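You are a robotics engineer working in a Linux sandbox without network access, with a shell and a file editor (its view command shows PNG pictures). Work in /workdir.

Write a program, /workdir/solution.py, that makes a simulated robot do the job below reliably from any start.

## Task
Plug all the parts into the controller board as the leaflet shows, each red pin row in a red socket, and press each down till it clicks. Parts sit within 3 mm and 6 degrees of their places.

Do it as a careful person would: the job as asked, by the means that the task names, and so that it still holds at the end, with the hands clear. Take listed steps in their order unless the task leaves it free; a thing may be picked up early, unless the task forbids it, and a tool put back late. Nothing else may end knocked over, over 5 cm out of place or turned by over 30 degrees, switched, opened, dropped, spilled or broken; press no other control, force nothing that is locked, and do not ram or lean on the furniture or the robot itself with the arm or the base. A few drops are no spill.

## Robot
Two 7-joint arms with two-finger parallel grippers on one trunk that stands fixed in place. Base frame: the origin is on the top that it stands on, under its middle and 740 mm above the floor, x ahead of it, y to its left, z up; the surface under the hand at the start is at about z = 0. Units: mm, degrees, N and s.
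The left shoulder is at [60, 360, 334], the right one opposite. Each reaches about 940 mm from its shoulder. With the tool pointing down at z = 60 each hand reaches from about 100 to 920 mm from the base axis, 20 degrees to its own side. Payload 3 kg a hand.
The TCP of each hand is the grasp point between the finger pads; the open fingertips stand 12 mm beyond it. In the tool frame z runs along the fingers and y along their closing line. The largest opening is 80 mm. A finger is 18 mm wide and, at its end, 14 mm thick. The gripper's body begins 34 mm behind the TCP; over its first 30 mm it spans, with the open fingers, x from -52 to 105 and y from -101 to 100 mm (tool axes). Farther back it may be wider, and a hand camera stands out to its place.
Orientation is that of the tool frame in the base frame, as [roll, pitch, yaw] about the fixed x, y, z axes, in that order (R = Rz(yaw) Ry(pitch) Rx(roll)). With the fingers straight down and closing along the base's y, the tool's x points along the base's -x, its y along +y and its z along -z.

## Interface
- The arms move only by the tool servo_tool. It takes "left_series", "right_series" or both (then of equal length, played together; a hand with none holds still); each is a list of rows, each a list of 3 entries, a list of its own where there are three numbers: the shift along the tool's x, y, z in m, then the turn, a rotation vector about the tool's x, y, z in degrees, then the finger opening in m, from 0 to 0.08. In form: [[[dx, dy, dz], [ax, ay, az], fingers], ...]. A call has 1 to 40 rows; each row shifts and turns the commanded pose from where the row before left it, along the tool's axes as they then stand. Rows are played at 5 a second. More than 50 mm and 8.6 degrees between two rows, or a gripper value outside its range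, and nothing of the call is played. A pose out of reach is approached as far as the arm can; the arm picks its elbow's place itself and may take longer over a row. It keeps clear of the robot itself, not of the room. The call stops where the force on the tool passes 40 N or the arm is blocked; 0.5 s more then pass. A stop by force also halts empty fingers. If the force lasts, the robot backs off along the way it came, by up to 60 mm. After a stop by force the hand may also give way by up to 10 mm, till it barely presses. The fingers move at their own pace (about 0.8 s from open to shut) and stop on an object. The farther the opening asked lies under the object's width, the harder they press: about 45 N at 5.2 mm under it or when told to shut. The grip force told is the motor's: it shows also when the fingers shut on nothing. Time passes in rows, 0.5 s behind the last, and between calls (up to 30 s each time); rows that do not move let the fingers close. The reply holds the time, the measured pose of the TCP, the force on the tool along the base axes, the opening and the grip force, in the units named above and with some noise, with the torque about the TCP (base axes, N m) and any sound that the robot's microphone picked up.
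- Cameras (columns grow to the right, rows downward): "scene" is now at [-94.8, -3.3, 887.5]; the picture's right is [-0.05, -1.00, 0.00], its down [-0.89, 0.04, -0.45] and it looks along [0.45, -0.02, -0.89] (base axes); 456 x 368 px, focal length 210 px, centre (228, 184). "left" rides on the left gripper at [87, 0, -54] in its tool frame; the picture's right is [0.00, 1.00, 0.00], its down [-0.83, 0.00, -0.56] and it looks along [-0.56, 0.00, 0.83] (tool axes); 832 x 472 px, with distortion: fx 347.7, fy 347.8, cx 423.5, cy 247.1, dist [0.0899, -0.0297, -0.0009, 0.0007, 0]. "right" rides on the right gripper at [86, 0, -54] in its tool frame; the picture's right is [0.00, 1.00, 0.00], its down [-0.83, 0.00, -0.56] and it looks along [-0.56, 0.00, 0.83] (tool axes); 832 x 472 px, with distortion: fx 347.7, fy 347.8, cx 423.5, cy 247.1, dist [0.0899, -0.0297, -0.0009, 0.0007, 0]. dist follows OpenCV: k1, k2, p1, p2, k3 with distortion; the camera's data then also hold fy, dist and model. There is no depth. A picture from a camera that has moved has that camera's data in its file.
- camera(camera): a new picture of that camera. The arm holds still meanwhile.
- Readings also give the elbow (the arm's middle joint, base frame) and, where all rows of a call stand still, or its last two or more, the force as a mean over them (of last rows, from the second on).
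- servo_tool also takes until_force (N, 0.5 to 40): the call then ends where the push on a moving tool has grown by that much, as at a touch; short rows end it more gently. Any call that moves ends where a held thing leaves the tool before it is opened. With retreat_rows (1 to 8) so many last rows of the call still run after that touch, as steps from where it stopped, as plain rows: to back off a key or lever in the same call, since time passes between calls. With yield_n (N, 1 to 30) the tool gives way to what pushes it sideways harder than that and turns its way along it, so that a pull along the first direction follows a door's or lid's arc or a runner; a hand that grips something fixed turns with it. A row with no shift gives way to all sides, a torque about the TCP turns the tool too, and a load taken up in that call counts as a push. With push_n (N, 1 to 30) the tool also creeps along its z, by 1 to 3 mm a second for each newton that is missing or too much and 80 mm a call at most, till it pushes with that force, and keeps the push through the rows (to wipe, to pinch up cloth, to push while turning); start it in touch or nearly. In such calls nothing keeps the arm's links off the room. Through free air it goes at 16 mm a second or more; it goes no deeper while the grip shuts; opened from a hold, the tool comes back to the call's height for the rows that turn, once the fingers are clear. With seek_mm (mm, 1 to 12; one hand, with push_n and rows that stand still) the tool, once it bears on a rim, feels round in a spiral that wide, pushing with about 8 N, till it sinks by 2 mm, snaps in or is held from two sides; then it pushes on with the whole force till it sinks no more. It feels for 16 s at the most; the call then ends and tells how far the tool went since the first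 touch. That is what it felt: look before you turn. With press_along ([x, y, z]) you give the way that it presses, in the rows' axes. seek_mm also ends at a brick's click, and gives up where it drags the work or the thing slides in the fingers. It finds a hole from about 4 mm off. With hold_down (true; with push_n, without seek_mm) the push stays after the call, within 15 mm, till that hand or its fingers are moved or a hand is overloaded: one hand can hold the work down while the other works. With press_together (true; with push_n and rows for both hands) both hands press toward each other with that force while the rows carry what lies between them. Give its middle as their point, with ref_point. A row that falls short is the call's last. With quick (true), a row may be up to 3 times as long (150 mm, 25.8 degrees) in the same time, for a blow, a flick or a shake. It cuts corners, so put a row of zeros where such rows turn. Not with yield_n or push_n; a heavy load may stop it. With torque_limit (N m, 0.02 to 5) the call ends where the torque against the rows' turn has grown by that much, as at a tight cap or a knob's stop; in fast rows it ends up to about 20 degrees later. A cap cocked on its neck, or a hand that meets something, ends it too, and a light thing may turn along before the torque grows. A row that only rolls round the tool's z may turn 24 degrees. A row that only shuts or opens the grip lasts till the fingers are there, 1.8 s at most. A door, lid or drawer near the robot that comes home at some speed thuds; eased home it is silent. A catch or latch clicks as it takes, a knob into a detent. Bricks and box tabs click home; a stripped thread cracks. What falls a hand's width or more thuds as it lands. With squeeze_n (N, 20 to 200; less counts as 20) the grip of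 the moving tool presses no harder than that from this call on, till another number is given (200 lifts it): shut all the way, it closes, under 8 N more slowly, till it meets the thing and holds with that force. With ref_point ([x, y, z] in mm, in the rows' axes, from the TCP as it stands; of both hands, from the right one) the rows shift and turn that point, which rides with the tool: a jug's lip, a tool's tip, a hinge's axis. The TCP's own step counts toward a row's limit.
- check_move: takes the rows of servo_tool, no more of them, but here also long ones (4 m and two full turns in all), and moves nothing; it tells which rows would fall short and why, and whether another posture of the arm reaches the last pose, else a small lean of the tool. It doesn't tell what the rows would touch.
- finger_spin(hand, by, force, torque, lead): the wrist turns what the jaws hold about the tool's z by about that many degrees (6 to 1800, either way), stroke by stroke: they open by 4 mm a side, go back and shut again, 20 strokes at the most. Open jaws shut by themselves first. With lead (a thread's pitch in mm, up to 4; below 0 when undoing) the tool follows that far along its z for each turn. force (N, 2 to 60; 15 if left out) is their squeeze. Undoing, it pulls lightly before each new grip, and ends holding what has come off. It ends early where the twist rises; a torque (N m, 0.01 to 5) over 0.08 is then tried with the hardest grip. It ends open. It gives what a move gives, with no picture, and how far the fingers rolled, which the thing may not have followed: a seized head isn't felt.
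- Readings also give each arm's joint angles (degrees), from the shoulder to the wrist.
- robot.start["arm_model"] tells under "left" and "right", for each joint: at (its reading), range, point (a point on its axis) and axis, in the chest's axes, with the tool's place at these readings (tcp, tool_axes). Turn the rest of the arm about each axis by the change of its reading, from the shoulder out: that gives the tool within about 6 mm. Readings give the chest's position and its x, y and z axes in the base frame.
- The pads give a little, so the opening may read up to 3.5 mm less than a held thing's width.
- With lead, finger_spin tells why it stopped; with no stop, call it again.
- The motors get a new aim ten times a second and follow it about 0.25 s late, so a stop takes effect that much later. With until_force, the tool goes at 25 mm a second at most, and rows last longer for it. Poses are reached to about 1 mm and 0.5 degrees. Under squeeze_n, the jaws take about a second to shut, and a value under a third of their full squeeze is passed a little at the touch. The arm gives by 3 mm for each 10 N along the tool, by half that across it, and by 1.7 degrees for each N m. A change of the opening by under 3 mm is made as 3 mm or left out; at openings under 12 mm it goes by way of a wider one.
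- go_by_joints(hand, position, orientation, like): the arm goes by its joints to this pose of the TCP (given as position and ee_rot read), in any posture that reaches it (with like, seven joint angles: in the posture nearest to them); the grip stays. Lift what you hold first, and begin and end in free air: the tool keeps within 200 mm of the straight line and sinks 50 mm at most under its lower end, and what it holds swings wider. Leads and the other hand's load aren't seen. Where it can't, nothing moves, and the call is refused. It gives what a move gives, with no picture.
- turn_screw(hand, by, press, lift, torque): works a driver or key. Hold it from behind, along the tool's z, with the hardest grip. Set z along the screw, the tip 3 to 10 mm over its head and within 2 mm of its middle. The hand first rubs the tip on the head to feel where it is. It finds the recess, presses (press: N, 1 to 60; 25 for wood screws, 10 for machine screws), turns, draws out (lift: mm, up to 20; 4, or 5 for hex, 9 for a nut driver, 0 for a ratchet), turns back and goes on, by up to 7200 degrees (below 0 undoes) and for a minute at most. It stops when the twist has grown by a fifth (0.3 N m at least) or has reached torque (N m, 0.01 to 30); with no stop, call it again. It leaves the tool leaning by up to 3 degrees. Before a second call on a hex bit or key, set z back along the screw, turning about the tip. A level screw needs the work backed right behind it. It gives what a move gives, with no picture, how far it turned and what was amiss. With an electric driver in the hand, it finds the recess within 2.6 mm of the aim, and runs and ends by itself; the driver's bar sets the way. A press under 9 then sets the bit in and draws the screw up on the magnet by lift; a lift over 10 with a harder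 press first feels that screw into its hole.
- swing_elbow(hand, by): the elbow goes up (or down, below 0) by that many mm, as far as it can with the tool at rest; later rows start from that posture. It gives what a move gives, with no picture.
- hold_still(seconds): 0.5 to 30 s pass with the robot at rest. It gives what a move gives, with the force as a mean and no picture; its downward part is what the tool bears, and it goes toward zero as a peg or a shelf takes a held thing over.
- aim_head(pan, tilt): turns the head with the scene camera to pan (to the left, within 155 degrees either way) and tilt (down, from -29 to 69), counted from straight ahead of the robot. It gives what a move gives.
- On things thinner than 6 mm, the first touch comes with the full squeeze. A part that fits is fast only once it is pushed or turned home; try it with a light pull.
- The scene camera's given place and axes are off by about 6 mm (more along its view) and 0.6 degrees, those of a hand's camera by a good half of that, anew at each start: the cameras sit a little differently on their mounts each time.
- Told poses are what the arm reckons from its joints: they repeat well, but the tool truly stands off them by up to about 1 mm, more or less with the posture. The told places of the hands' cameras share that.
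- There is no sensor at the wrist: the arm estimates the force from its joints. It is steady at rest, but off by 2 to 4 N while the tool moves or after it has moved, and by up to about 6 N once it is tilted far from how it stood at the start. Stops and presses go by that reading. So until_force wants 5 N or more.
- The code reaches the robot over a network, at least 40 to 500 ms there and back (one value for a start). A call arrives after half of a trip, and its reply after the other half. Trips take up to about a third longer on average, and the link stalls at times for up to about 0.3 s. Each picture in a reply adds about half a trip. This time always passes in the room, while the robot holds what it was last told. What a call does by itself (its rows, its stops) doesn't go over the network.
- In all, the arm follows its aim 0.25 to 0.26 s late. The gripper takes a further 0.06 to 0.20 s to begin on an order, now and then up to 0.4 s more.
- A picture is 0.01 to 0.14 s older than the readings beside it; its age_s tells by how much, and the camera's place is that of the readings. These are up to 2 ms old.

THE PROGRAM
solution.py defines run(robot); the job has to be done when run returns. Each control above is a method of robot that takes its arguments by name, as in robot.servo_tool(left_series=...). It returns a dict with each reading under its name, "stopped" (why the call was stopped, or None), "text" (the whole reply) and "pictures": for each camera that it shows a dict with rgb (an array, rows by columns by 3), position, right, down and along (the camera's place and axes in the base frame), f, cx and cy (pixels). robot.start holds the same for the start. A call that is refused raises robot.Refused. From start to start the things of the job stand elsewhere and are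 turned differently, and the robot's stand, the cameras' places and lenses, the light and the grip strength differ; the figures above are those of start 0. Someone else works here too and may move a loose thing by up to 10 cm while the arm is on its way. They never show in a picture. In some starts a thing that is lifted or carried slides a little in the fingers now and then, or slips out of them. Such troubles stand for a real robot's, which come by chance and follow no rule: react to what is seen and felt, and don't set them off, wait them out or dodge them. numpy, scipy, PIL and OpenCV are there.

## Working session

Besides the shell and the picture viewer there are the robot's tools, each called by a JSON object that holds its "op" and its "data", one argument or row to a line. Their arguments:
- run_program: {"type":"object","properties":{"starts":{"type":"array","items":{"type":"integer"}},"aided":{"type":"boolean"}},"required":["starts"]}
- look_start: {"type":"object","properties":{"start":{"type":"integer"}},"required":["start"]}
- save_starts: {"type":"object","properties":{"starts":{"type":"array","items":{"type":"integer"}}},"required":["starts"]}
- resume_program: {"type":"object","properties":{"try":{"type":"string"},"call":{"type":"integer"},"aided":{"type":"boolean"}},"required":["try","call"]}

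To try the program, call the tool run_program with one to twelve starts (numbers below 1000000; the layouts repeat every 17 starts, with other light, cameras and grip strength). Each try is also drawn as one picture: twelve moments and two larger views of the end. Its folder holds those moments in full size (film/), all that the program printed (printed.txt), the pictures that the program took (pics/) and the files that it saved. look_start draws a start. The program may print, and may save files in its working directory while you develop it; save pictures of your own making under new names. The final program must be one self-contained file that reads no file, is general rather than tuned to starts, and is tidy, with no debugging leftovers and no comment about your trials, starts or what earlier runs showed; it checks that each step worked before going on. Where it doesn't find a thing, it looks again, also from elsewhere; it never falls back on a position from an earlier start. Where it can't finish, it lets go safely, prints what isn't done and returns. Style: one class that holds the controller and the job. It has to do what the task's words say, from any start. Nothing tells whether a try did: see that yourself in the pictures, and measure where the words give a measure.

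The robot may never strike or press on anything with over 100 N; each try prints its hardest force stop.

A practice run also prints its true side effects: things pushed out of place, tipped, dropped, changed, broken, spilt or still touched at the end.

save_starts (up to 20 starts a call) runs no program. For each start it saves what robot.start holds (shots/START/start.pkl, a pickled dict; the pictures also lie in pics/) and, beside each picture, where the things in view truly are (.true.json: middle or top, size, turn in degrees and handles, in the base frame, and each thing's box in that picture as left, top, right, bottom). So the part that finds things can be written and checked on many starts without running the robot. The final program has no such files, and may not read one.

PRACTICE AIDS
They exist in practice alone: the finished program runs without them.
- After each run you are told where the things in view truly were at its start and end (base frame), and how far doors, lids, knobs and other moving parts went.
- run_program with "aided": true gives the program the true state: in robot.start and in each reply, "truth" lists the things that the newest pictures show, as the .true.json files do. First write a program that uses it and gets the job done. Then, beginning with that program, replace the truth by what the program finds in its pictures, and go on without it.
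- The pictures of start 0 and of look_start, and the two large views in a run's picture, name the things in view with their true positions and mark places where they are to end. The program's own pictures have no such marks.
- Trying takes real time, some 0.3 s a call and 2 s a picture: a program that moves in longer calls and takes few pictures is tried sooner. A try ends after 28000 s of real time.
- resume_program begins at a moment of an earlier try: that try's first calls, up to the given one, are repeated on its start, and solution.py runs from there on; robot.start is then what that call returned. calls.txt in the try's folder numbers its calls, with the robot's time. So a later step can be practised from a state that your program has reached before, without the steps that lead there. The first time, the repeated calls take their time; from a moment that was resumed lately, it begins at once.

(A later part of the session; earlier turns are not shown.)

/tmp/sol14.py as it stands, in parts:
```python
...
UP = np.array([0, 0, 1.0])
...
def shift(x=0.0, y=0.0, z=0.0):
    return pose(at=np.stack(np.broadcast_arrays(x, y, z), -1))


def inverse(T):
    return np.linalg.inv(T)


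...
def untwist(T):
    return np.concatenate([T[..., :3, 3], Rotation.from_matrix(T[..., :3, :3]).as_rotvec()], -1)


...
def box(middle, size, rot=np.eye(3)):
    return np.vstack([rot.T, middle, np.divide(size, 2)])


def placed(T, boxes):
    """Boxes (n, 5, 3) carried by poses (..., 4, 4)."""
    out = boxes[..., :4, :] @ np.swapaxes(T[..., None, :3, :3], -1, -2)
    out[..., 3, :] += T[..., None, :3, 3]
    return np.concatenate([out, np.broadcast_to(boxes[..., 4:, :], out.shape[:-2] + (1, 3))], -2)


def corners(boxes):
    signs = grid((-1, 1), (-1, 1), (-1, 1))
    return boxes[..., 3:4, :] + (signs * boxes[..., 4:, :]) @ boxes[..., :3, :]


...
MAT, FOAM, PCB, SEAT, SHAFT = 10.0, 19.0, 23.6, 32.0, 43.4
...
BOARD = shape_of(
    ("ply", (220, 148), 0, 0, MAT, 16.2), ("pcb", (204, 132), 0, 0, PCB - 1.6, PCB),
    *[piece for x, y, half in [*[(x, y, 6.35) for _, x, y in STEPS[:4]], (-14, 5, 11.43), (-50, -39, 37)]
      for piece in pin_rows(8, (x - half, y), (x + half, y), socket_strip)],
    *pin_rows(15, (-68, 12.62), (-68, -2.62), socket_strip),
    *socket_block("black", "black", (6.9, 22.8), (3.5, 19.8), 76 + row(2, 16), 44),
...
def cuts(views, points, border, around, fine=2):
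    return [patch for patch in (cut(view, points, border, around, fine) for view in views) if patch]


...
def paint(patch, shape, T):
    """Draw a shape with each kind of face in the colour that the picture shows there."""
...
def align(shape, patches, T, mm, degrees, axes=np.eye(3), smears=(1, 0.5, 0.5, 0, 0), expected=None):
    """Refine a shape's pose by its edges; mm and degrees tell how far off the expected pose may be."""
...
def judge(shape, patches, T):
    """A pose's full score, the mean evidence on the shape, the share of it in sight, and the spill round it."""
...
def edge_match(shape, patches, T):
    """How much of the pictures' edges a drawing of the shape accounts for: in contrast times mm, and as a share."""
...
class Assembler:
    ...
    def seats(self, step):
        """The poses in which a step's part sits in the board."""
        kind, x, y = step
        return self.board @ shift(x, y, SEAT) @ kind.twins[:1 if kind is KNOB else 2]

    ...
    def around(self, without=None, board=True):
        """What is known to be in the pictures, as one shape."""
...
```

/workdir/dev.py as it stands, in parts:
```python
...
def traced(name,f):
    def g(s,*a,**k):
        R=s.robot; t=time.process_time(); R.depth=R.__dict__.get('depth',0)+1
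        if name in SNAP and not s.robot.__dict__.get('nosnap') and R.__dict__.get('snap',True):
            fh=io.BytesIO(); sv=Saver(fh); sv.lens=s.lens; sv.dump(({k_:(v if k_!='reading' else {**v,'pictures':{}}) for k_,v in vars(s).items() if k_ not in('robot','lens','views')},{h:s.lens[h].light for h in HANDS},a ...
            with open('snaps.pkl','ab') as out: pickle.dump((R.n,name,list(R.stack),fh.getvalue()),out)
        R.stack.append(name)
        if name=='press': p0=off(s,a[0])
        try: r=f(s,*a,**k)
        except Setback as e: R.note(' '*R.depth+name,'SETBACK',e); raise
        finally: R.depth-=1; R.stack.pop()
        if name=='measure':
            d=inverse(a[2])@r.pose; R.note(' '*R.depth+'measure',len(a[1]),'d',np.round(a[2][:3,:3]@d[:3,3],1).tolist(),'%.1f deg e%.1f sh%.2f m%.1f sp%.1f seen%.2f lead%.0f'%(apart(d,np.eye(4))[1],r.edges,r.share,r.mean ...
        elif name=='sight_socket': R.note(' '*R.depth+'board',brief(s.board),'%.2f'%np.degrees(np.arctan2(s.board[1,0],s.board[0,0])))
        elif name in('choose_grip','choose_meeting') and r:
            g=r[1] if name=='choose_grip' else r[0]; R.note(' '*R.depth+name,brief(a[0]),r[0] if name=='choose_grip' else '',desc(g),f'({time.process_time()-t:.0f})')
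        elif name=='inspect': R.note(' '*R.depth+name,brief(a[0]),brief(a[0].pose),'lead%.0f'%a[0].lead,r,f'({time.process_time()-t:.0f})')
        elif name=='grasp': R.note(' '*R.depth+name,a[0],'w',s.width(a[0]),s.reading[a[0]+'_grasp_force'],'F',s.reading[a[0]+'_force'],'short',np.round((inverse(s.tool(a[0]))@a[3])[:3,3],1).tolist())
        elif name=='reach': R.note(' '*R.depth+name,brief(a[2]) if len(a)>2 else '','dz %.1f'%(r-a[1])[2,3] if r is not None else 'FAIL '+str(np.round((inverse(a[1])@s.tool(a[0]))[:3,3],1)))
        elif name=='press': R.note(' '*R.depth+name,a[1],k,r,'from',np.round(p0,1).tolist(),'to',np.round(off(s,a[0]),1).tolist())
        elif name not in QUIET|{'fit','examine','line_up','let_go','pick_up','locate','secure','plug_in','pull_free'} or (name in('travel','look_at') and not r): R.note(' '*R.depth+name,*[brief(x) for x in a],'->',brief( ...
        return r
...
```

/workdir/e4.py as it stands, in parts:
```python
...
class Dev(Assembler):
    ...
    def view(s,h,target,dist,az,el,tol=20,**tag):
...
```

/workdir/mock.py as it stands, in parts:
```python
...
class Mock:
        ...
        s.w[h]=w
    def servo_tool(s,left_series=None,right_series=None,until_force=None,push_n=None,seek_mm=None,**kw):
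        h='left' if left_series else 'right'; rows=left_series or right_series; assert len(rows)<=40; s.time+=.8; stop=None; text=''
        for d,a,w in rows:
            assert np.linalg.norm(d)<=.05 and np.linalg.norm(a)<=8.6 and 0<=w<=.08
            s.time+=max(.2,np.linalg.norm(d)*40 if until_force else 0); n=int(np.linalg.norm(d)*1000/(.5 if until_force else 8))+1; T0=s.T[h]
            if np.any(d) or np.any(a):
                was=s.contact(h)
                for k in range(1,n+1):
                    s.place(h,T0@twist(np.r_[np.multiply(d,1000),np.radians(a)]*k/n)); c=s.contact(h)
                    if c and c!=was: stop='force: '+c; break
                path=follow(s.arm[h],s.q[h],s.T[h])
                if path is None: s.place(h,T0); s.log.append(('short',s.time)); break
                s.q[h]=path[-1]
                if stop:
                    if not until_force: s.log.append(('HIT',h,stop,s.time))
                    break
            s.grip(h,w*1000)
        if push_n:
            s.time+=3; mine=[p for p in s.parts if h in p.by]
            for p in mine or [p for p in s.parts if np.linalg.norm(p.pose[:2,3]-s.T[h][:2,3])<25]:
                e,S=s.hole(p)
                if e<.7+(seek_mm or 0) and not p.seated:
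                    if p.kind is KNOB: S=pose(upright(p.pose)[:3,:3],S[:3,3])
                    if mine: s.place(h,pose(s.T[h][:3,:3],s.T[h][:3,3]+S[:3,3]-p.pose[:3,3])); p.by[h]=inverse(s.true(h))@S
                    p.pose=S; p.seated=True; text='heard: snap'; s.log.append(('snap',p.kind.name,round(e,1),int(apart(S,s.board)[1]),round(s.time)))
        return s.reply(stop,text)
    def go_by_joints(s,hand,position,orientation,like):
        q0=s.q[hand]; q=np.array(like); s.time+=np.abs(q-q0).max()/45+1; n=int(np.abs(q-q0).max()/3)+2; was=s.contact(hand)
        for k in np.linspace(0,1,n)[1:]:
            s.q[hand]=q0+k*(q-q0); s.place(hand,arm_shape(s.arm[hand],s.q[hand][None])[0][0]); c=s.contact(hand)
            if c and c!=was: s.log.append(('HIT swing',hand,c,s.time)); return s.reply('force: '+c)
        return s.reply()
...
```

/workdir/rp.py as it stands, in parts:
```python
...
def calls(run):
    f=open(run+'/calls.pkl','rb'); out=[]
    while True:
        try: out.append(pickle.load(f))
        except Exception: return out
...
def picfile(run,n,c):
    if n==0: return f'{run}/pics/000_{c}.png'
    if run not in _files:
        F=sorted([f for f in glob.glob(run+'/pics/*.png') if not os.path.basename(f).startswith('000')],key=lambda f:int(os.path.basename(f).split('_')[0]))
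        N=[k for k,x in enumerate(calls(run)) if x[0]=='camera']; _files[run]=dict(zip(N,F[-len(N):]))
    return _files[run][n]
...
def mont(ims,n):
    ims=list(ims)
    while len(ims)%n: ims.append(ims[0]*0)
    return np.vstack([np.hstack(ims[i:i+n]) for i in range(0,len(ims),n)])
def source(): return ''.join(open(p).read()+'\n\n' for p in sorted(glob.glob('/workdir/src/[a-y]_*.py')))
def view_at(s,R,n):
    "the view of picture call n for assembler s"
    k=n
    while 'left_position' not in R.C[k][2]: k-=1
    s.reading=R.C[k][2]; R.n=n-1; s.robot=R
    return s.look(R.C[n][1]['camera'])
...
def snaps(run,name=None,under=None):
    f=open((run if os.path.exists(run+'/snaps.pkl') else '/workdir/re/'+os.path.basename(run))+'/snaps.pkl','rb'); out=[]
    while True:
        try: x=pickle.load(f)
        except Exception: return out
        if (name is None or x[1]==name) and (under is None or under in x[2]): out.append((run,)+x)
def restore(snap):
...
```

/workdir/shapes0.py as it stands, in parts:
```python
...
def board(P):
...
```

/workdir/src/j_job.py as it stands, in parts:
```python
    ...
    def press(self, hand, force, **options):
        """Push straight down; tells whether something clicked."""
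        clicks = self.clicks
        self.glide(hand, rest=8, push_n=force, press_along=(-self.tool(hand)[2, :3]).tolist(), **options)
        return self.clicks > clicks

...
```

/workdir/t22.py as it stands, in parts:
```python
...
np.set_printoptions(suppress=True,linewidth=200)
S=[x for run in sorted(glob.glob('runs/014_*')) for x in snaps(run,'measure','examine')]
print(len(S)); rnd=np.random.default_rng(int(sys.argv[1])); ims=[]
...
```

View /tmp/a.png

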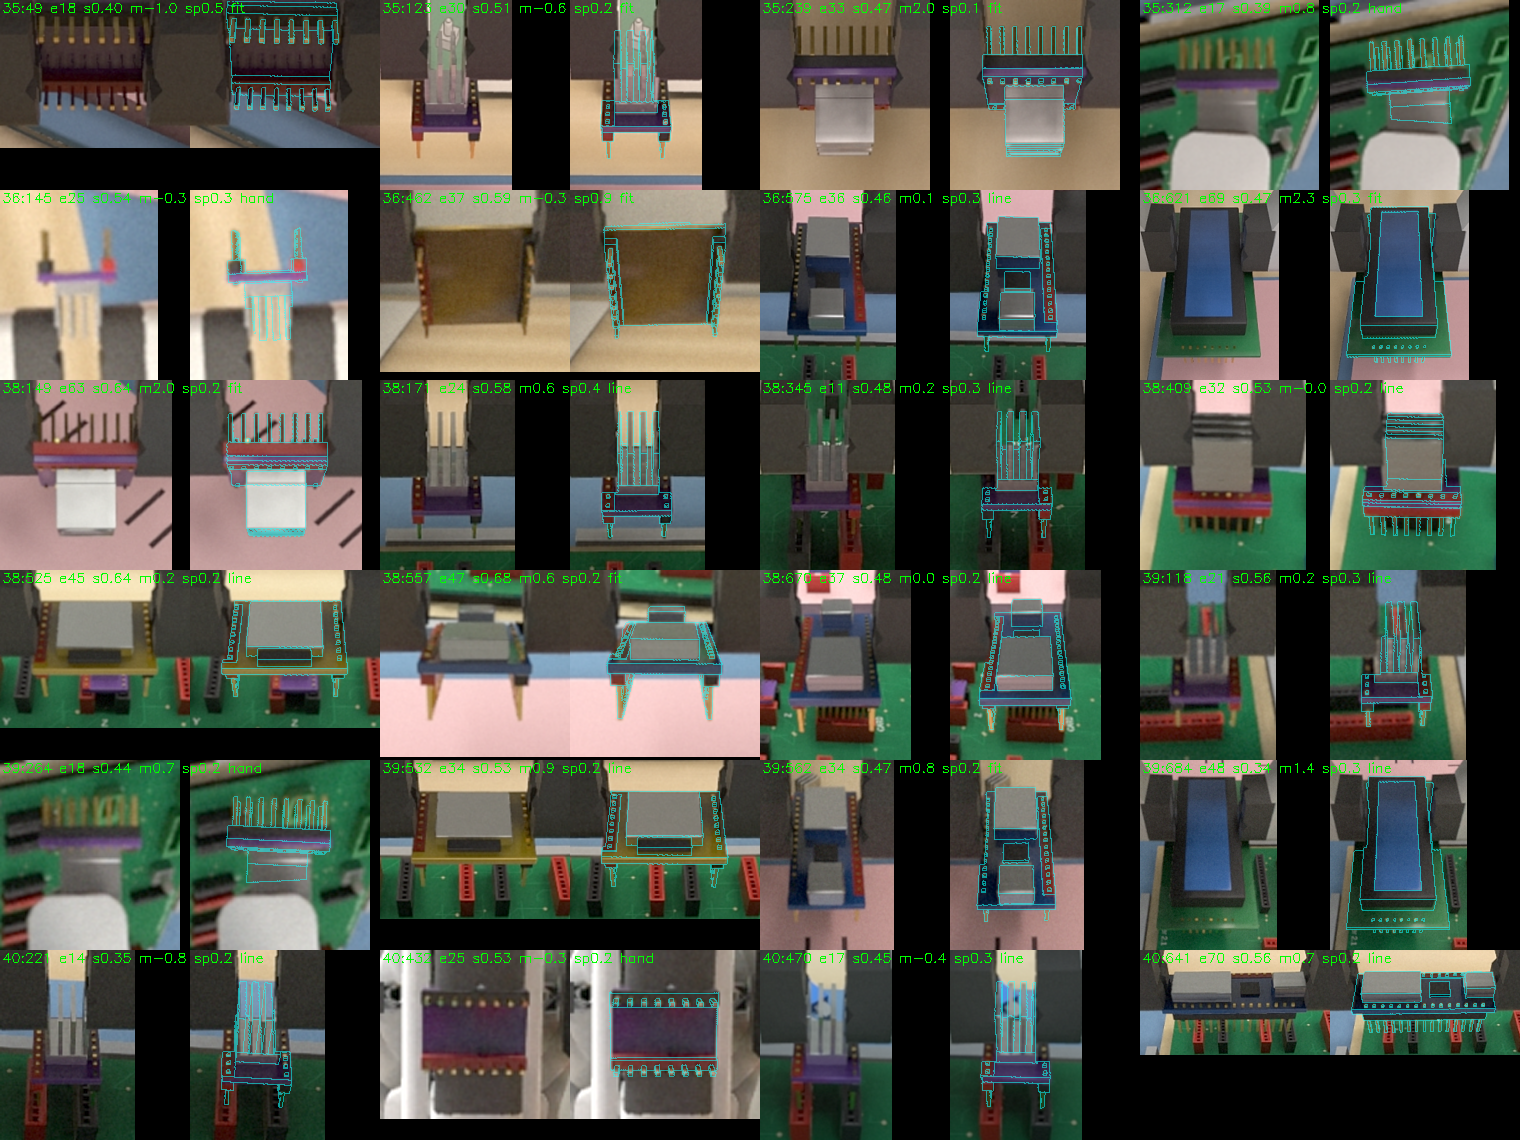

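```bash
cd /workdir && for s in 35 36 37 38 39 40; do grep -E "press|heard|sits|in the way|slips|nowhere|moved$|hold of|take it over" runs/014_start$s/dbg.txt | grep -v -E "REFUSED|fit SETB" | sed "s/^/$s /" | tr -s ' ' | cut -c1-150; done
```

```text
35 406 660.5 ! servo_tool None heard: thud
35 502 854.6 locate SETBACK it is nowhere to be seen
35 614 1105.2 locate SETBACK it is nowhere to be seen
36 100 194.1 ! servo_tool it sank and bears again, or is held from two sides; the comm heard: snap
36 100 194.1 press 20 {'seek_mm': 1.5} True from [0.2, 0.5, 4.5] to [-0.1, 0.3, -1.3]
36 104 198.4 sits stepper driver [view] -> True (0.3)
36 191 331.6 pick_up SETBACK it has been moved
36 479 790.9 pick_up SETBACK it has been moved
36 587 974.6 ! servo_tool it sank and bears again, or is held from two sides; the comm heard: snap
36 587 974.6 press 20 {'seek_mm': 1.5} True from [-0.6, 0.3, 5.4] to [-0.2, -0.1, 0.0]
36 591 978.9 sits processor [view] -> True (0.6)
36 636 1065.6 press 20 {'seek_mm': 1.5} False from [0.3, 0.0, 4.9] to [0.5, 1.6, 0.5]
36 637 1067.8 ! servo_tool None heard: snap
36 637 1067.8 press 30 {} True from [0.5, 1.6, 0.5] to [0.2, 1.3, -4.1]
36 641 1073.2 sits display [view] -> True (1.2)
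37 98 194.1 ! servo_tool it sank and bears again, or is held from two sides; the comm heard: snap
37 98 194.1 press 20 {'seek_mm': 1.5} True from [-0.4, 0.3, 5.2] to [-0.5, 0.4, -2.7]
37 102 198.3 sits stepper driver [view] -> False (0.4)
37 108 211.5 press 20 {} False from [-0.2, 0.0, 15.0] to [-0.7, 0.3, 14.6]
37 109 213.7 press 30 {} False from [-0.7, 0.3, 14.6] to [-1.0, 0.5, 13.3]
37 111 216.0 press_home stepper driver -> None (0.1)
37 116 223.8 sits stepper driver [view view] -> True (0.7)
37 592 985.4 locate SETBACK it is nowhere to be seen
37 630 1071.9 locate SETBACK it is nowhere to be seen
37 667 1140.6 locate SETBACK it is nowhere to be seen
37 728 1246.5 pick_up SETBACK it slips out of the fingers
37 770 1320.5 ! servo_tool it sank and bears again, or is held from two sides; the comm heard: snap
37 770 1320.5 press 20 {'seek_mm': 1.5} True from [0.0, 0.1, 4.8] to [-0.0, -0.3, -1.7]
37 774 1324.7 sits display [view] -> True (1.1)
38 128 237.4 grasp SETBACK the fingers do not get hold of it
38 128 237.4 pick_up SETBACK the fingers do not get hold of it
38 351 617.1 press 20 {'seek_mm': 1.5} False from [0.3, -0.2, 4.8] to [-0.7, -0.3, 0.6]
38 352 619.2 ! servo_tool None heard: snap
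38 352 619.2 press 30 {} True from [-0.7, -0.3, 0.6] to [-1.1, -0.3, -6.4]
38 356 624.5 sits stepper driver [view] -> True (0.4)
38 411 706.4 plug_in SETBACK something is in the way over its socket
38 531 879.8 ! servo_tool the held thing left the tool; the commanded pose is now the heard: thud
38 568 941.7 ! servo_tool None heard: thud
39 36 102.2 pick_up SETBACK it has been moved
39 696 1342.2 ! servo_tool it sank and bears again, or is held from two sides; the comm heard: snap
39 696 1342.2 press 20 {'seek_mm': 1.5} True from [0.1, -0.2, 4.8] to [0.2, -0.1, -2.1]
39 700 1347.4 sits display [view] -> True (1.1)
40 249 419.9 choose_meeting SETBACK the other hand cannot take it over
40 249 419.9 hand_over SETBACK the other hand cannot take it over
40 742 1264.9 press 20 {'seek_mm': 1.5} False from [0.3, 0.0, 5.4] to [0.3, 0.1, 2.8]
40 743 1267.0 ! servo_tool None heard: snap
40 743 1267.0 press 30 {} True from [0.3, 0.1, 2.8] to [0.3, -0.2, -2.5]
40 747 1271.7 sits display [view] -> True (1.4)
```

```bash
cd /workdir && export OMP_NUM_THREADS=1 OPENBLAS_NUM_THREADS=1 && cat > t23.py <<'EOF'
from rp import *
exec(source())
np.set_printoptions(suppress=True,linewidth=200)
S=[x for run in sorted(glob.glob('runs/014_*')) for x in snaps(run,'sight_socket')]
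print(len(S)); ims=[]
for x in S:
    s,(view,step),k=restore(x); seat=s.seats(step)[0]
    patches = cuts([view], corners(box(seat[:3, 3] - 6 * UP, (110, 100, 12), seat[:3, :3])), 0, s.around(board=False))
    T=align(BOARD, patches, s.board, (2, 2, 0.8), (0.3, 0.3, 1), smears=(2, 1, 0.5, 0, 0)); j=judge(BOARD,patches,T); e=edge_match(BOARD,patches,T)
    d=(inverse(s.board@shift(*step[1:],SEAT))@T@shift(*step[1:],SEAT))
    print(x[0][-2:],x[1],step[0].name[:5],untwist(d)[:3].round(1),np.degrees(untwist(d)[3:]).round(1),'m%.1f e%.0f s%.2f'%(j.mean,*e),end=' | ' if len(ims)%2==0 else '\n')
    p=patches[0]; im=p.image.copy(); art=paint(p,BOARD,T); lab=cv2.resize(art.label.astype(np.float32),None,fx=.5,fy=.5,interpolation=cv2.INTER_NEAREST); ed=(np.diff(lab,axis=0)[:,1:]!=0)|(np.diff(lab,axis=1)[1:]!=0); w=im[:-1,:-1]; w[ed]=w[ed]*.6+np.array([0,.4,.4])
    im=cv2.resize((im[::-1,::-1,::-1]**.7*255).astype(np.uint8),(500,330)); cv2.putText(im,f'{x[0][-2:]}:{x[1]} m{j.mean:.1f}',(2,12),0,.5,(0,255,255),1); ims.append((j.mean,im))
ims.sort(key=lambda x:x[0]); cv2.imwrite('/tmp/a.png',mont([i[1] for i in ims[:12:2]],3))
EOF
python3 t23.py
```

```text
56
35 262 stepp [-0.6 -0.1 -0.9] [ 0.1 -0.2  0. ] m1.0 e207 s0.39 | 35 315 stepp [0.9 0.  0.3] [0.2 0.5 0.1] m1.8 e180 s0.26
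35 360 stepp [-0.9 -0.4 -0.4] [-0.2 -0.5 -0.1] m1.2 e183 s0.35 | 35 366 stepp [-0.3 -0.1  0.3] [-0.1  0.   0. ] m0.6 e121 s0.24
35 645 proce [-0.7  0.6 -0.2] [0.2 0.2 0.3] m1.4 e204 s0.43 | 35 685 proce [-0.1 -1.1  0.1] [ 0.2 -0.2 -0.1] m1.2 e93 s0.28
35 723 proce [0.1 0.3 0.1] [ 0.1 -0.  -0. ] m1.2 e93 s0.28 | 36 88 stepp [ 0.1  0.1 -0.5] [-0.1  0.1 -0.1] m1.2 e162 s0.37
36 94 stepp [-0.   0.1 -0. ] [ 0.1 -0.1 -0. ] m1.0 e126 s0.33 | 36 242 stepp [-0.1 -0.8  0.6] [0.1 0.1 0.3] m1.2 e282 s0.43
36 248 stepp [ 0.3 -0.   0.1] [ 0.  -0.1 -0.1] m0.6 e158 s0.29 | 36 287 stepp [ 0.3  0.2 -0.1] [ 0.  0. -0.] m1.2 e237 s0.40
36 293 stepp [-0.1 -0.1  0.3] [-0.  -0.2 -0. ] m0.6 e148 s0.28 | 36 326 stepp [-0.1  0.  -0.4] [-0.1 -0.1 -0.2] m1.2 e196 s0.37
36 360 stepp [-0.3 -0.1  0.2] [-0.  -0.1 -0.1] m1.1 e196 s0.38 | 36 396 stepp [ 0.1 -0.1  0.5] [0.1 0.1 0.3] m1.2 e243 s0.39
36 402 stepp [ 0.2 -0.1  0.1] [-0. -0. -0.] m0.7 e141 s0.26 | 36 539 proce [-0.3  0.1 -0.5] [ 0.1  0.1 -0.2] m1.2 e110 s0.28
36 575 proce [-0.3  0.1 -0.2] [-0.2  0.1  0.1] m1.5 e204 s0.43 | 36 581 proce [-0.1 -0.1 -0.1] [-0.   0.1  0. ] m0.9 e192 s0.38
36 624 displ [-0.1 -0.3  0.3] [ 0.   0.1 -0. ] m1.7 e82 s0.31 | 36 630 displ [0.  0.1 0.2] [-0.3  0.   0. ] m1.7 e72 s0.30
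37 86 stepp [-0.9  0.  -0.4] [ 0.1 -0.   0.2] m1.2 e150 s0.27 | 37 92 stepp [ 0.2 -0.2 -0.1] [ 0.2 -0.1  0. ] m1.5 e160 s0.35
37 261 stepp [ 0.2 -0.2  0. ] [ 0.1 -0.2  0.1] m1.1 e226 s0.40 | 37 296 stepp [-0.2  0.3 -0.4] [-0.1  0.1 -0. ] m0.9 e250 s0.39
37 393 stepp [-0.2  0.2 -0. ] [-0.1  0.   0.1] m0.7 e229 s0.37 | 37 425 stepp [ 1.   0.6 -0.3] [ 0.1  0.1 -0.2] m2.0 e180 s0.39
38 171 stepp [-0.2 -0.2 -0.1] [0.1 0.1 0.2] m1.5 e194 s0.38 | 38 228 stepp [ 0.1 -0.1  0.3] [-0.1 -0.  -0.1] m0.6 e65 s0.12
38 339 stepp [-0.2 -0.4  0.3] [-0.6  0.1 -0.1] m1.5 e93 s0.23 | 38 345 stepp [ 0.2  0.  -0.2] [-0.7  0.  -0.1] m1.5 e44 s0.12
38 409 stepp [ 0.3  0.2 -0.4] [-0.3 -0.3  0.1] m1.1 e-35 s-0.07 | 38 470 card  [-0.6 -0.2  0.4] [0.3 0.1 0.1] m0.3 e18 s0.04
38 525 card  [-0.4  0.1 -0. ] [0.2 0.1 0.1] m0.6 e-16 s-0.02 | 38 670 proce [-0.4 -0.4  0.1] [ 0.3  0.2 -0.3] m1.6 e16 s0.02
38 676 proce [-0.3 -0.3  0.2] [ 0.1  0.  -0.1] m0.6 e-100 s-0.19 | 38 758 relay [-0.2  0.1 -0.2] [-0.1 -0.  -0.1] m0.5 e-22 s-0.06
38 787 relay [-0.   0.1 -0.6] [-0.1  0.1 -0.2] m0.6 e-42 s-0.10 | 38 793 relay [-0.1 -0.1  0.8] [0.7 0.1 0.3] m-0.3 e64 s0.18
39 118 stepp [-0.3 -0.2 -0.3] [-0.2  0.   0.1] m1.5 e66 s0.16 | 39 498 card  [0.2 0.5 0.3] [ 0.4 -0.2 -0.1] m1.2 e277 s0.46
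39 532 card  [ 0.4  0.  -0.1] [ 0.1  0.2 -0.1] m0.4 e227 s0.33 | 39 565 proce [-0.2 -0.6 -0.3] [-0.1  0.3  0.2] m1.1 e208 s0.40
39 605 proce [ 0.4 -0.4  0.3] [ 0.3  0.  -0. ] m1.2 e93 s0.25 | 39 644 proce [-0.3  0.4 -0.4] [-0.2  0.   0. ] m1.2 e236 s0.42
39 684 displ [-0.1 -0.1  0.2] [-0.1  0.  -0.1] m1.7 e123 s0.38 | 39 690 displ [-0.1 -0.  -0.1] [-0.1  0.2 -0. ] m1.7 e116 s0.35
40 158 stepp [-0.5  0.6 -0. ] [0.2 0.  0. ] m1.2 e228 s0.37 | 40 215 stepp [-0.3  0.   0. ] [ 0.   0.1 -0. ] m1.1 e228 s0.36
40 304 stepp [ 0.5 -1.   0.7] [ 1.2 -0.5  0.1] m0.5 e122 s0.22 | 40 466 stepp [ 0.6 -1.1  0.8] [1.2 0.1 0.1] m0.9 e131 s0.23
40 602 proce [-0.4  0.2  0.5] [ 0.1 -0.1  0.2] m1.3 e67 s0.16 | 40 641 proce [-0.  -0.2 -0.1] [ 0. -0.  0.] m1.3 e126 s0.29
40 730 displ [ 0.2  0.2 -0. ] [-0.  -0.1 -0. ] m1.6 e39 s0.11 | 40 736 displ [ 0.  -0.1  0.2] [-0.1 -0.1 -0.1] m0.8 e0 s0.00
```

View /tmp/a.png

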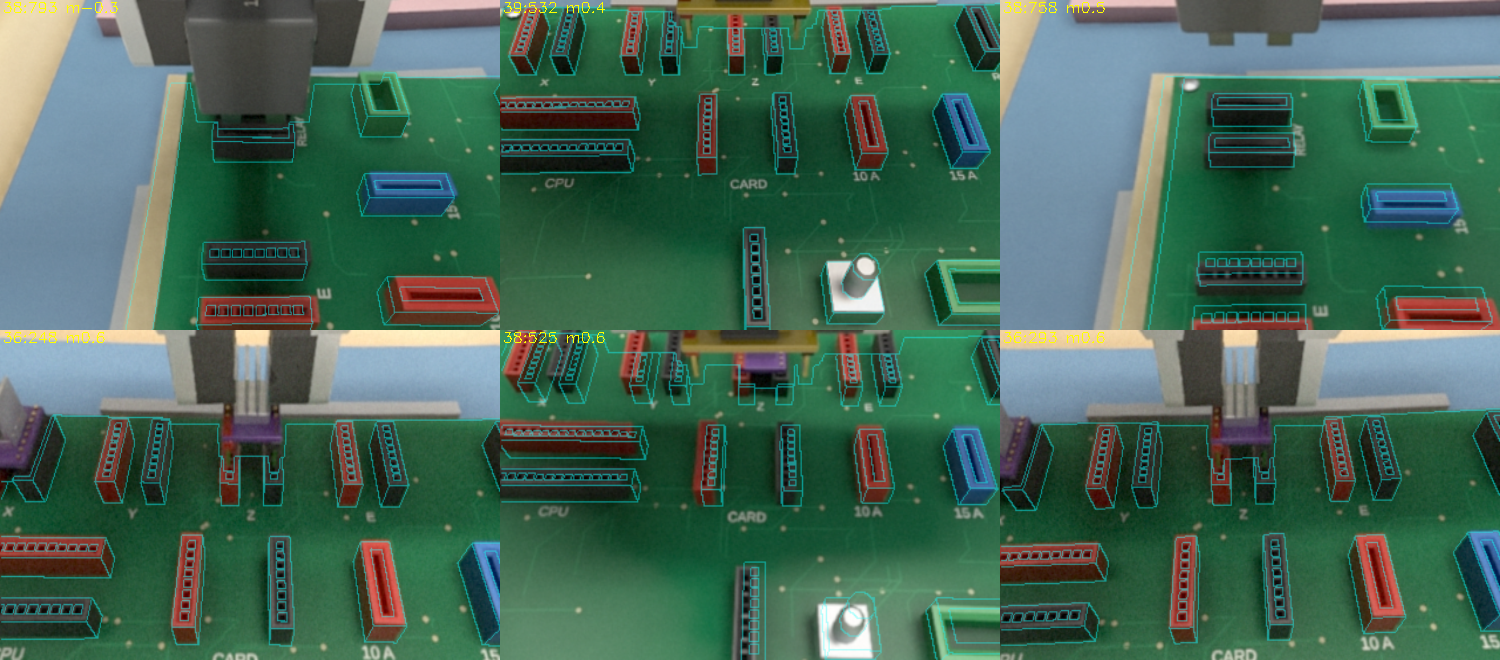

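```bash
cd /workdir && awk '$1>=120 && $1<=232' runs/014_start38/dbg.txt | tr -s ' ' | cut -c1-140 | grep -v -E "fit SETB|empty_h|REFUSED"; cat > t24.py <<'EOF'
from rp import *
run='runs/'+sys.argv[1]; C=calls(run)
for n in range(int(sys.argv[2]),int(sys.argv[3])+1):
    nm,k,r=C[n]
    if nm=='camera': print(n,'cam',k['camera']); continue
    if isinstance(r,str): print(n,nm,r); continue
    h=k.get('hand') or ('left' if 'left_series' in k else 'right'); rows=k.get(h+'_series')
    o={a:b for a,b in k.items() if 'series' not in a and a not in('hand','position','orientation','like','press_along')}
    t=r['text']
    print(n,'%.1f'%r['time'],nm[:2],h[0],len(rows) if rows else '',np.round(np.sum([x[0] for x in rows],0)*1000,1).tolist() if rows else '',o or '',r[h+'_position'],np.round(r[h+'_ee_rot']).astype(int).tolist(),'F',r[h+'_force'],'w',r[h+'_width'],str(r['stopped'] or '')[:60],t[t.find('heard'):][:20] if 'heard' in t else '')
EOF
python3 t24.py 014_start38 165 182
```

```text
 120 223.5 inspect stepper driver <[464.7, 462.7, 11.5] z[-0.94, 0.02, -0.33] y89> lead52 True (1)
 120 223.5 choose_grip stepper driver left [x15/25 a103 tip[0, 9, -4] sk0 c0.8] (3)
 124 230.7 measure 1 d [0.1, 0.3, -0.1] 0.4 deg e21.2 sh0.60 m0.6 sp0.0 seen0.98 lead112
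 126 234.1 ! servo_tool the arm was blocked (arm near the other arm); the commanded 
 126 234.1 reach None FAIL [ 0.3 0.3 -12.5]
 128 237.4 grasp SETBACK the fingers do not get hold of it
 128 237.4 pick_up SETBACK the fingers do not get hold of it
 128 237.4 FIT 1 stepper driver
 134 245.7 inspect stepper driver <[378.7, 341.3, 28.2] z[-0.68, -0.69, -0.26] y47> lead239 True (1)
 134 245.7 choose_grip stepper driver left [y20/31 a124 tip[2, 0, 1] sk0 c0.9] (4)
 138 254.1 measure 1 d [0.1, 0.1, 0.1] 0.6 deg e65.0 sh0.74 m2.5 sp0.0 seen0.93 lead525
 144 261.7 reach None dz 0.0
 145 262.7 grasp left w 20.0 24.4 F [2.2, -0.5, 1.0] short [0.1, 0.1, 0.2]
 149 266.8 measure 1 d [0.3, 0.7, -0.1] 0.8 deg e62.5 sh0.64 m2.0 sp0.2 seen1.15 lead898
 149 266.8 choose_meeting left [x9/20 a4 tip[0, -2, 12] sk0 c0.8] (2)
 155 278.0 measure 2 d [0.9, 0.5, 0.5] 1.3 deg e43.3 sh0.66 m0.8 sp0.3 seen1.05 lead1180
 155 278.0 measure 1 d [-0.5, 0.2, 0.1] 0.1 deg e20.3 sh0.56 m-0.4 sp0.3 seen0.88 lead1369
 161 286.3 reach dz 0.0
 162 287.4 grasp right w 7.9 24.5 F [-0.5, 1.5, 2.2] short [0.2, -0.0, 0.4]
 167 291.7 measure 2 d [0.4, -0.2, -0.3] 2.4 deg e23.3 sh0.53 m1.0 sp0.3 seen0.82 lead1361
 167 291.7 hand_over left [stepper driver -45 44] -> right (3.9)
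 171 299.7 measure 1 d [0.0, 0.6, 0.0] 1.1 deg e24.2 sh0.58 m0.6 sp0.4 seen0.94 lead1443
 171 299.7 board <[332.2, 141.0, 0.2] z[-0.0, -0.0, 1.0] y-90> -89.69
 177 306.4 measure 1 d [0.1, -0.2, 0.1] 0.0 deg e12.5 sh0.48 m-0.3 sp0.3 seen0.94 lead1498
 177 306.4 examine SETBACK it cannot be made out in the fingers
 177 306.4 line_up SETBACK it cannot be made out in the fingers
 177 306.4 plug_in SETBACK it cannot be made out in the fingers
 180 313.5 ! servo_tool the force on the tool changed by as much as was asked; the c 
 182 317.0 put_down right -> None (0.1)
 182 317.0 FIT 1 stepper driver
 186 322.6 inspect stepper driver <[260.5, -206.6, 9.0] z[-0.68, -0.68, -0.26] y-134> lead173 True (1)
 186 322.6 choose_grip stepper driver left [y20/33 a123 tip[-5, 0, 1] sk0 c0.8] (3)
 192 335.2 measure 1 d [0.8, 0.0, 0.1] 0.2 deg e69.1 sh0.77 m2.3 sp0.0 seen0.97 lead327
 197 343.2 ! servo_tool the force on the tool changed by as much as was asked; the c 
 198 344.0 reach 1.13 dz -0.1
 199 345.1 grasp left w 20.0 23.8 F [-1.1, -3.0, -1.3] short [0.1, -0.5, -0.1]
 203 349.2 measure 1 d [-0.3, -0.1, 0.0] 1.2 deg e45.8 sh0.52 m1.9 sp0.3 seen1.11 lead653
 203 349.2 choose_meeting left [x9/21 a1 tip[0, 1, 11] sk0 c0.7] (2)
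 209 359.7 measure 2 d [0.8, 0.3, -0.4] 0.6 deg e45.5 sh0.64 m0.8 sp0.3 seen1.01 lead955
 209 359.7 measure 1 d [0.0, 0.1, -0.0] 0.0 deg e17.8 sh0.45 m-0.7 sp0.3 seen0.89 lead1167
 217 369.8 reach dz 0.0
 218 370.8 grasp right w 7.9 24.2 F [-0.3, 1.5, 1.4] short [0.1, 0.0, 0.1]
 223 375.4 measure 2 d [-0.4, -0.1, 0.0] 2.8 deg e25.0 sh0.51 m1.3 sp0.2 seen0.78 lead1125
 223 375.4 hand_over left [stepper driver -45 44] -> right (3.8)
 228 384.1 measure 1 d [-1.4, 0.2, 1.1] 1.5 deg e22.9 sh0.58 m-0.1 sp0.3 seen0.85 lead1183
 228 384.1 sight_socket SETBACK the board is not where it was
 228 384.1 line_up SETBACK the board is not where it was
 228 384.1 plug_in SETBACK the board is not where it was
165 291.7 se r 1 [0, 0, 0]  [422.1, -99.0, 148.8] [110, -36, -155] F [-0.8, 1.2, 1.5] w 7.9  
166 cam right
167 cam left
168 295.8 go l    [381.5, 428.9, 377.4] [180, 0, -100] F [-0.1, -1.9, -0.6] w 31.0  
169 298.9 go r    [374.6, 186.6, 101.9] [-179, -6, 179] F [1.8, 1.3, -0.7] w 7.9  
170 299.7 se r 1 [0, 0, 0]  [374.7, 186.3, 101.7] [-180, -6, 179] F [1.7, 1.6, -0.5] w 7.9  
171 cam right
172 302.8 se r 8 [-3.7, -0.7, 34.9] {'until_force': 9} [375.1, 185.3, 66.4] [180, -6, -180] F [1.9, 0.2, -0.5] w 7.9  
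173 303.7 se r 2 [0.3, 0.3, -0.2]  [375.0, 186.2, 66.5] [179, -6, 180] F [1.2, 0.5, -0.9] w 7.9  
174 304.7 se r 2 [0.2, -0.6, -0.1]  [375.2, 185.5, 66.2] [180, -6, -180] F [0.8, 0.5, -0.7] w 7.9  
175 305.6 se r 2 [0.4, 0.1, -0.4]  [374.8, 185.6, 67.0] [180, -6, -180] F [1.7, 0.3, -0.4] w 7.9  
176 306.4 se r 1 [0, 0, 0]  [374.7, 185.6, 66.9] [180, -6, -180] F [1.7, 0.3, -0.4] w 7.9  
177 cam right
178 309.5 go r    [382.0, 342.2, 99.6] [180, 0, -180] F [-0.1, 0.1, -0.5] w 7.9  
179 311.9 se r 9 [-0.0, -0.0, 44.0] {'until_force': 9} [381.7, 342.6, 56.3] [180, 0, -180] F [0.1, -0.4, 0.2] w 7.9  
180 313.5 se r 29 [0.0, -0.0, 56.3] {'until_force': 6} [382.1, 342.8, 49.7] [180, 0, -180] F [1.3, 0.0, 1.6] w 7.9 stopped in row 5 (right hand): the force on the tool changed 
181 314.6 se r 1 [0, 0, 0]  [382.1, 342.8, 49.6] [180, 0, -180] F [1.2, 0.0, 1.2] w 20.0  
182 317.0 se r 9 [-0.0, -0.0, -44.9] {'until_force': 15} [381.9, 342.7, 94.3] [180, 0, -180] F [1.1, 0.1, -1.5] w 20.0  
```

```bash
cd /workdir && export OMP_NUM_THREADS=1 OPENBLAS_NUM_THREADS=1 && cat > t25.py <<'EOF'
from rp import *
exec(source())
np.set_printoptions(suppress=True,linewidth=200)
ims=[]
for run in sys.argv[1:]:
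  for x in snaps('runs/'+run,'sight_socket'):
    s,(view,step),k=restore(x); seat=s.seats(step)[0]
    patches = cuts([view], corners(placed(s.board,BOARD.boxes)), 5, s.around(board=False))
    T=align(BOARD, patches, s.board, 30, 30, smears=(4,3,3,2,2,1,1, 0.5, 0, 0)); e=edge_match(BOARD,patches,T)
    print(x[0][-2:],x[1],view.hand[0],T[:3,3].round(1),(T[:2,2]*57.3).round(1),'%.1f e%.0f s%.2f'%(np.degrees(np.arctan2(T[1,0],T[0,0])),*e))
EOF
python3 t25.py 014_start38 014_start40; python3 t24.py 014_start38 224 228
```

```text
38 171 r [332.1 141.    0.4] [-0.1  0. ] -89.7 e452 s0.29
38 228 r [331.9 141.    0.7] [-0.   0.1] -89.8 e179 s0.14
38 339 r [331.6 141.2   0.9] [ 0.2 -0.1] -89.7 e180 s0.17
38 345 r [331.5 141.    0.8] [ 0.2 -0.1] -89.7 e65 s0.07
38 409 l [331.1 140.7  -0.1] [ 1.9 -0.1] -90.2 e31 s0.04
38 470 r [335.6 140.2   2.7] [-0.5  0.9] -90.6 e-146 s-0.10
38 525 l [335.2 139.9   2.4] [0.4 0.5] -90.5 e-138 s-0.07
38 670 l [334.4 140.7   2.4] [-1.9  0. ] -90.9 e167 s0.14
38 676 l [333.3 138.9   2.5] [-0.4  0.3] -92.4 e-137 s-0.17
38 758 l [335.2 139.5   2.6] [-1.4 -0.4] -92.0 e1 s0.00
38 787 l [335.2 139.5   2.3] [-0.9 -0.5] -92.1 e-15 s-0.03
38 793 l [335.5 141.2   3.7] [-2.6  0.4] -91.0 e51 s0.13
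40 158 r [283.4 -10.5   0.1] [-0.1  0.1] -90.1 e386 s0.29
40 215 r [283.5 -10.2   0.2] [-0.1  0.1] -90.1 e343 s0.28
40 304 l [281.8 -10.9  -0. ] [ 0.  -0.1] -90.1 e360 s0.33
40 466 l [281.9 -10.9  -0.2] [-0. -0.] -90.2 e502 s0.37
40 602 r [282.8 -10.4   0.5] [-0.   0.2] -89.9 e291 s0.18
40 641 r [283.2 -10.5   0.3] [-0.1  0.1] -90.1 e323 s0.22
40 730 r [283.3 -10.8   0.2] [-0.   0.2] -90.1 e226 s0.19
40 736 r [283.  -10.8   0.4] [-0.2 -0. ] -90.0 e182 s0.18
224 379.4 go l    [381.0, 428.4, 377.0] [-180, 0, -96] F [-0.4, -0.7, 0.9] w 32.8  
225 381.4 go r    [408.1, -23.9, 76.9] [146, 3, -93] F [1.1, -1.5, 2.3] w 7.9  
226 383.4 go r    [375.0, 185.6, 100.5] [-180, -4, 0] F [1.1, -0.2, -1.4] w 7.9  
227 384.1 se r 1 [0, 0, 0]  [375.2, 185.5, 100.7] [-180, -4, 0] F [1.2, -0.2, -1.4] w 7.9  
228 cam right
```

```bash
cd /workdir && export OMP_NUM_THREADS=1 OPENBLAS_NUM_THREADS=1 && python3 t24.py 014_start38 340 356 | cut -c1-200;  python3 t24.py 014_start38 408 412| cut -c1-200; cat > vp.py <<'EOF'
from rp import *
run='runs/'+sys.argv[1]; C=calls(run); ims=[]
for n in map(int,sys.argv[2:]):
    while C[n][0]!='camera': n+=1
    im=cv2.imread(picfile(run,n,C[n][1]['camera']))[::-1,::-1].copy(); im=((im/255.)**.75*255).astype(np.uint8); cv2.putText(im,str(n),(5,20),0,.7,(0,255,255),2); ims.append(im[:,66:-66])
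cv2.imwrite('/tmp/a.png',mont(ims,min(2,len(ims))))
EOF
python3 vp.py 014_start38 345 356 409 470
```

```text
340 589.6 se r 7 [3.8, 0.3, 34.4] {'until_force': 9} [378.6, 150.8, 64.1] [-180, 8, 0] F [1.9, -0.1, -1.6] w 8.3  
341 590.5 se r 2 [0.8, 0.0, -0.0]  [379.7, 150.9, 64.3] [-180, 8, 0] F [1.6, -0.1, -1.5] w 8.3  
342 591.5 se r 2 [-0.3, 0.1, 0.3]  [379.7, 150.9, 64.3] [-180, 8, 0] F [1.5, -0.1, -1.5] w 8.3  
343 592.4 se r 2 [-0.3, 0.1, 0.3]  [379.7, 150.9, 64.3] [-180, 8, 0] F [1.6, 0.0, -1.4] w 8.3  
344 593.2 se r 1 [0, 0, 0]  [379.7, 150.9, 64.3] [-180, 8, 0] F [1.6, -0.1, -1.5] w 8.3  
345 cam right
346 595.4 se r 1 [0.1, 0.2, 2.4] {'until_force': 9} [378.6, 150.9, 61.1] [-180, 8, 0] F [1.8, -0.6, -2.2] w 8.3  
347 596.3 se r 2 [0.7, 0.2, -1.0]  [379.9, 150.1, 62.0] [-179, 8, 0] F [0.8, -0.8, -2.8] w 8.3  
348 597.3 se r 2 [-0.4, -0.6, 0.1]  [379.5, 151.1, 61.8] [-180, 8, 0] F [0.8, -0.8, -2.6] w 8.3  
349 598.2 se r 2 [-0.1, 0.4, -0.2]  [379.8, 150.1, 62.2] [-180, 8, 0] F [1.2, -0.3, -2.3] w 8.3  
350 599.9 se r 7 [0.9, -0.5, 9.2] {'until_force': 6} [379.4, 150.4, 58.8] [-180, 8, 0] F [0.8, -1.5, -1.8] w 8.3 stopped in row 6 (right hand): the force on the tool changed 
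351 617.1 se r 8 [0, 0, 0] {'push_n': 20, 'seek_mm': 1.5} [379.1, 151.3, 54.6] [-180, 8, 0] F [2.6, -8.0, 7.3] w 8.3  
352 619.2 se r 8 [0, 0, 0] {'push_n': 30} [379.1, 151.9, 47.6] [-180, 8, 0] F [-3.7, -15.9, 28.3] w 8.3  heard: snap
stops so
353 621.2 se r 1 [0, 0, 0]  [378.9, 151.7, 47.7] [-180, 8, 0] F [1.4, -0.2, -0.7] w 19.3  
354 623.8 se r 10 [-0.3, 0.2, -45.1] {'until_force': 15} [384.2, 152.7, 79.4] [-180, 8, 0] F [2.1, -1.0, -2.0] w 19.3  
355 624.5 se r 1 [0, 0, 0]  [384.3, 152.8, 79.7] [-180, 8, 0] F [2.0, -1.0, -2.0] w 19.3  
356 cam right
408 701.5 se l 1 [0, 0, 0]  [377.1, 114.1, 99.1] [-178, 4, 91] F [0.9, -1.3, 2.7] w 11.2  
409 cam left
410 705.4 se l 7 [1.4, 3.8, 33.4] {'until_force': 9} [380.3, 113.7, 67.5] [-179, 6, 90] F [-0.2, -2.1, 1.0] w 11.2 stopped in row 7 (left hand): the force on the tool changed  
411 706.4 se l 2 [-3.1, -0.7, -29.8]  [380.0, 113.6, 97.4] [-179, 6, 90] F [0.0, -2.6, -0.2] w 11.2  
412 708.4 go l    [381.1, 496.9, 79.0] [180, 0, 135] F [0.1, -1.0, -0.5] w 11.2  
```

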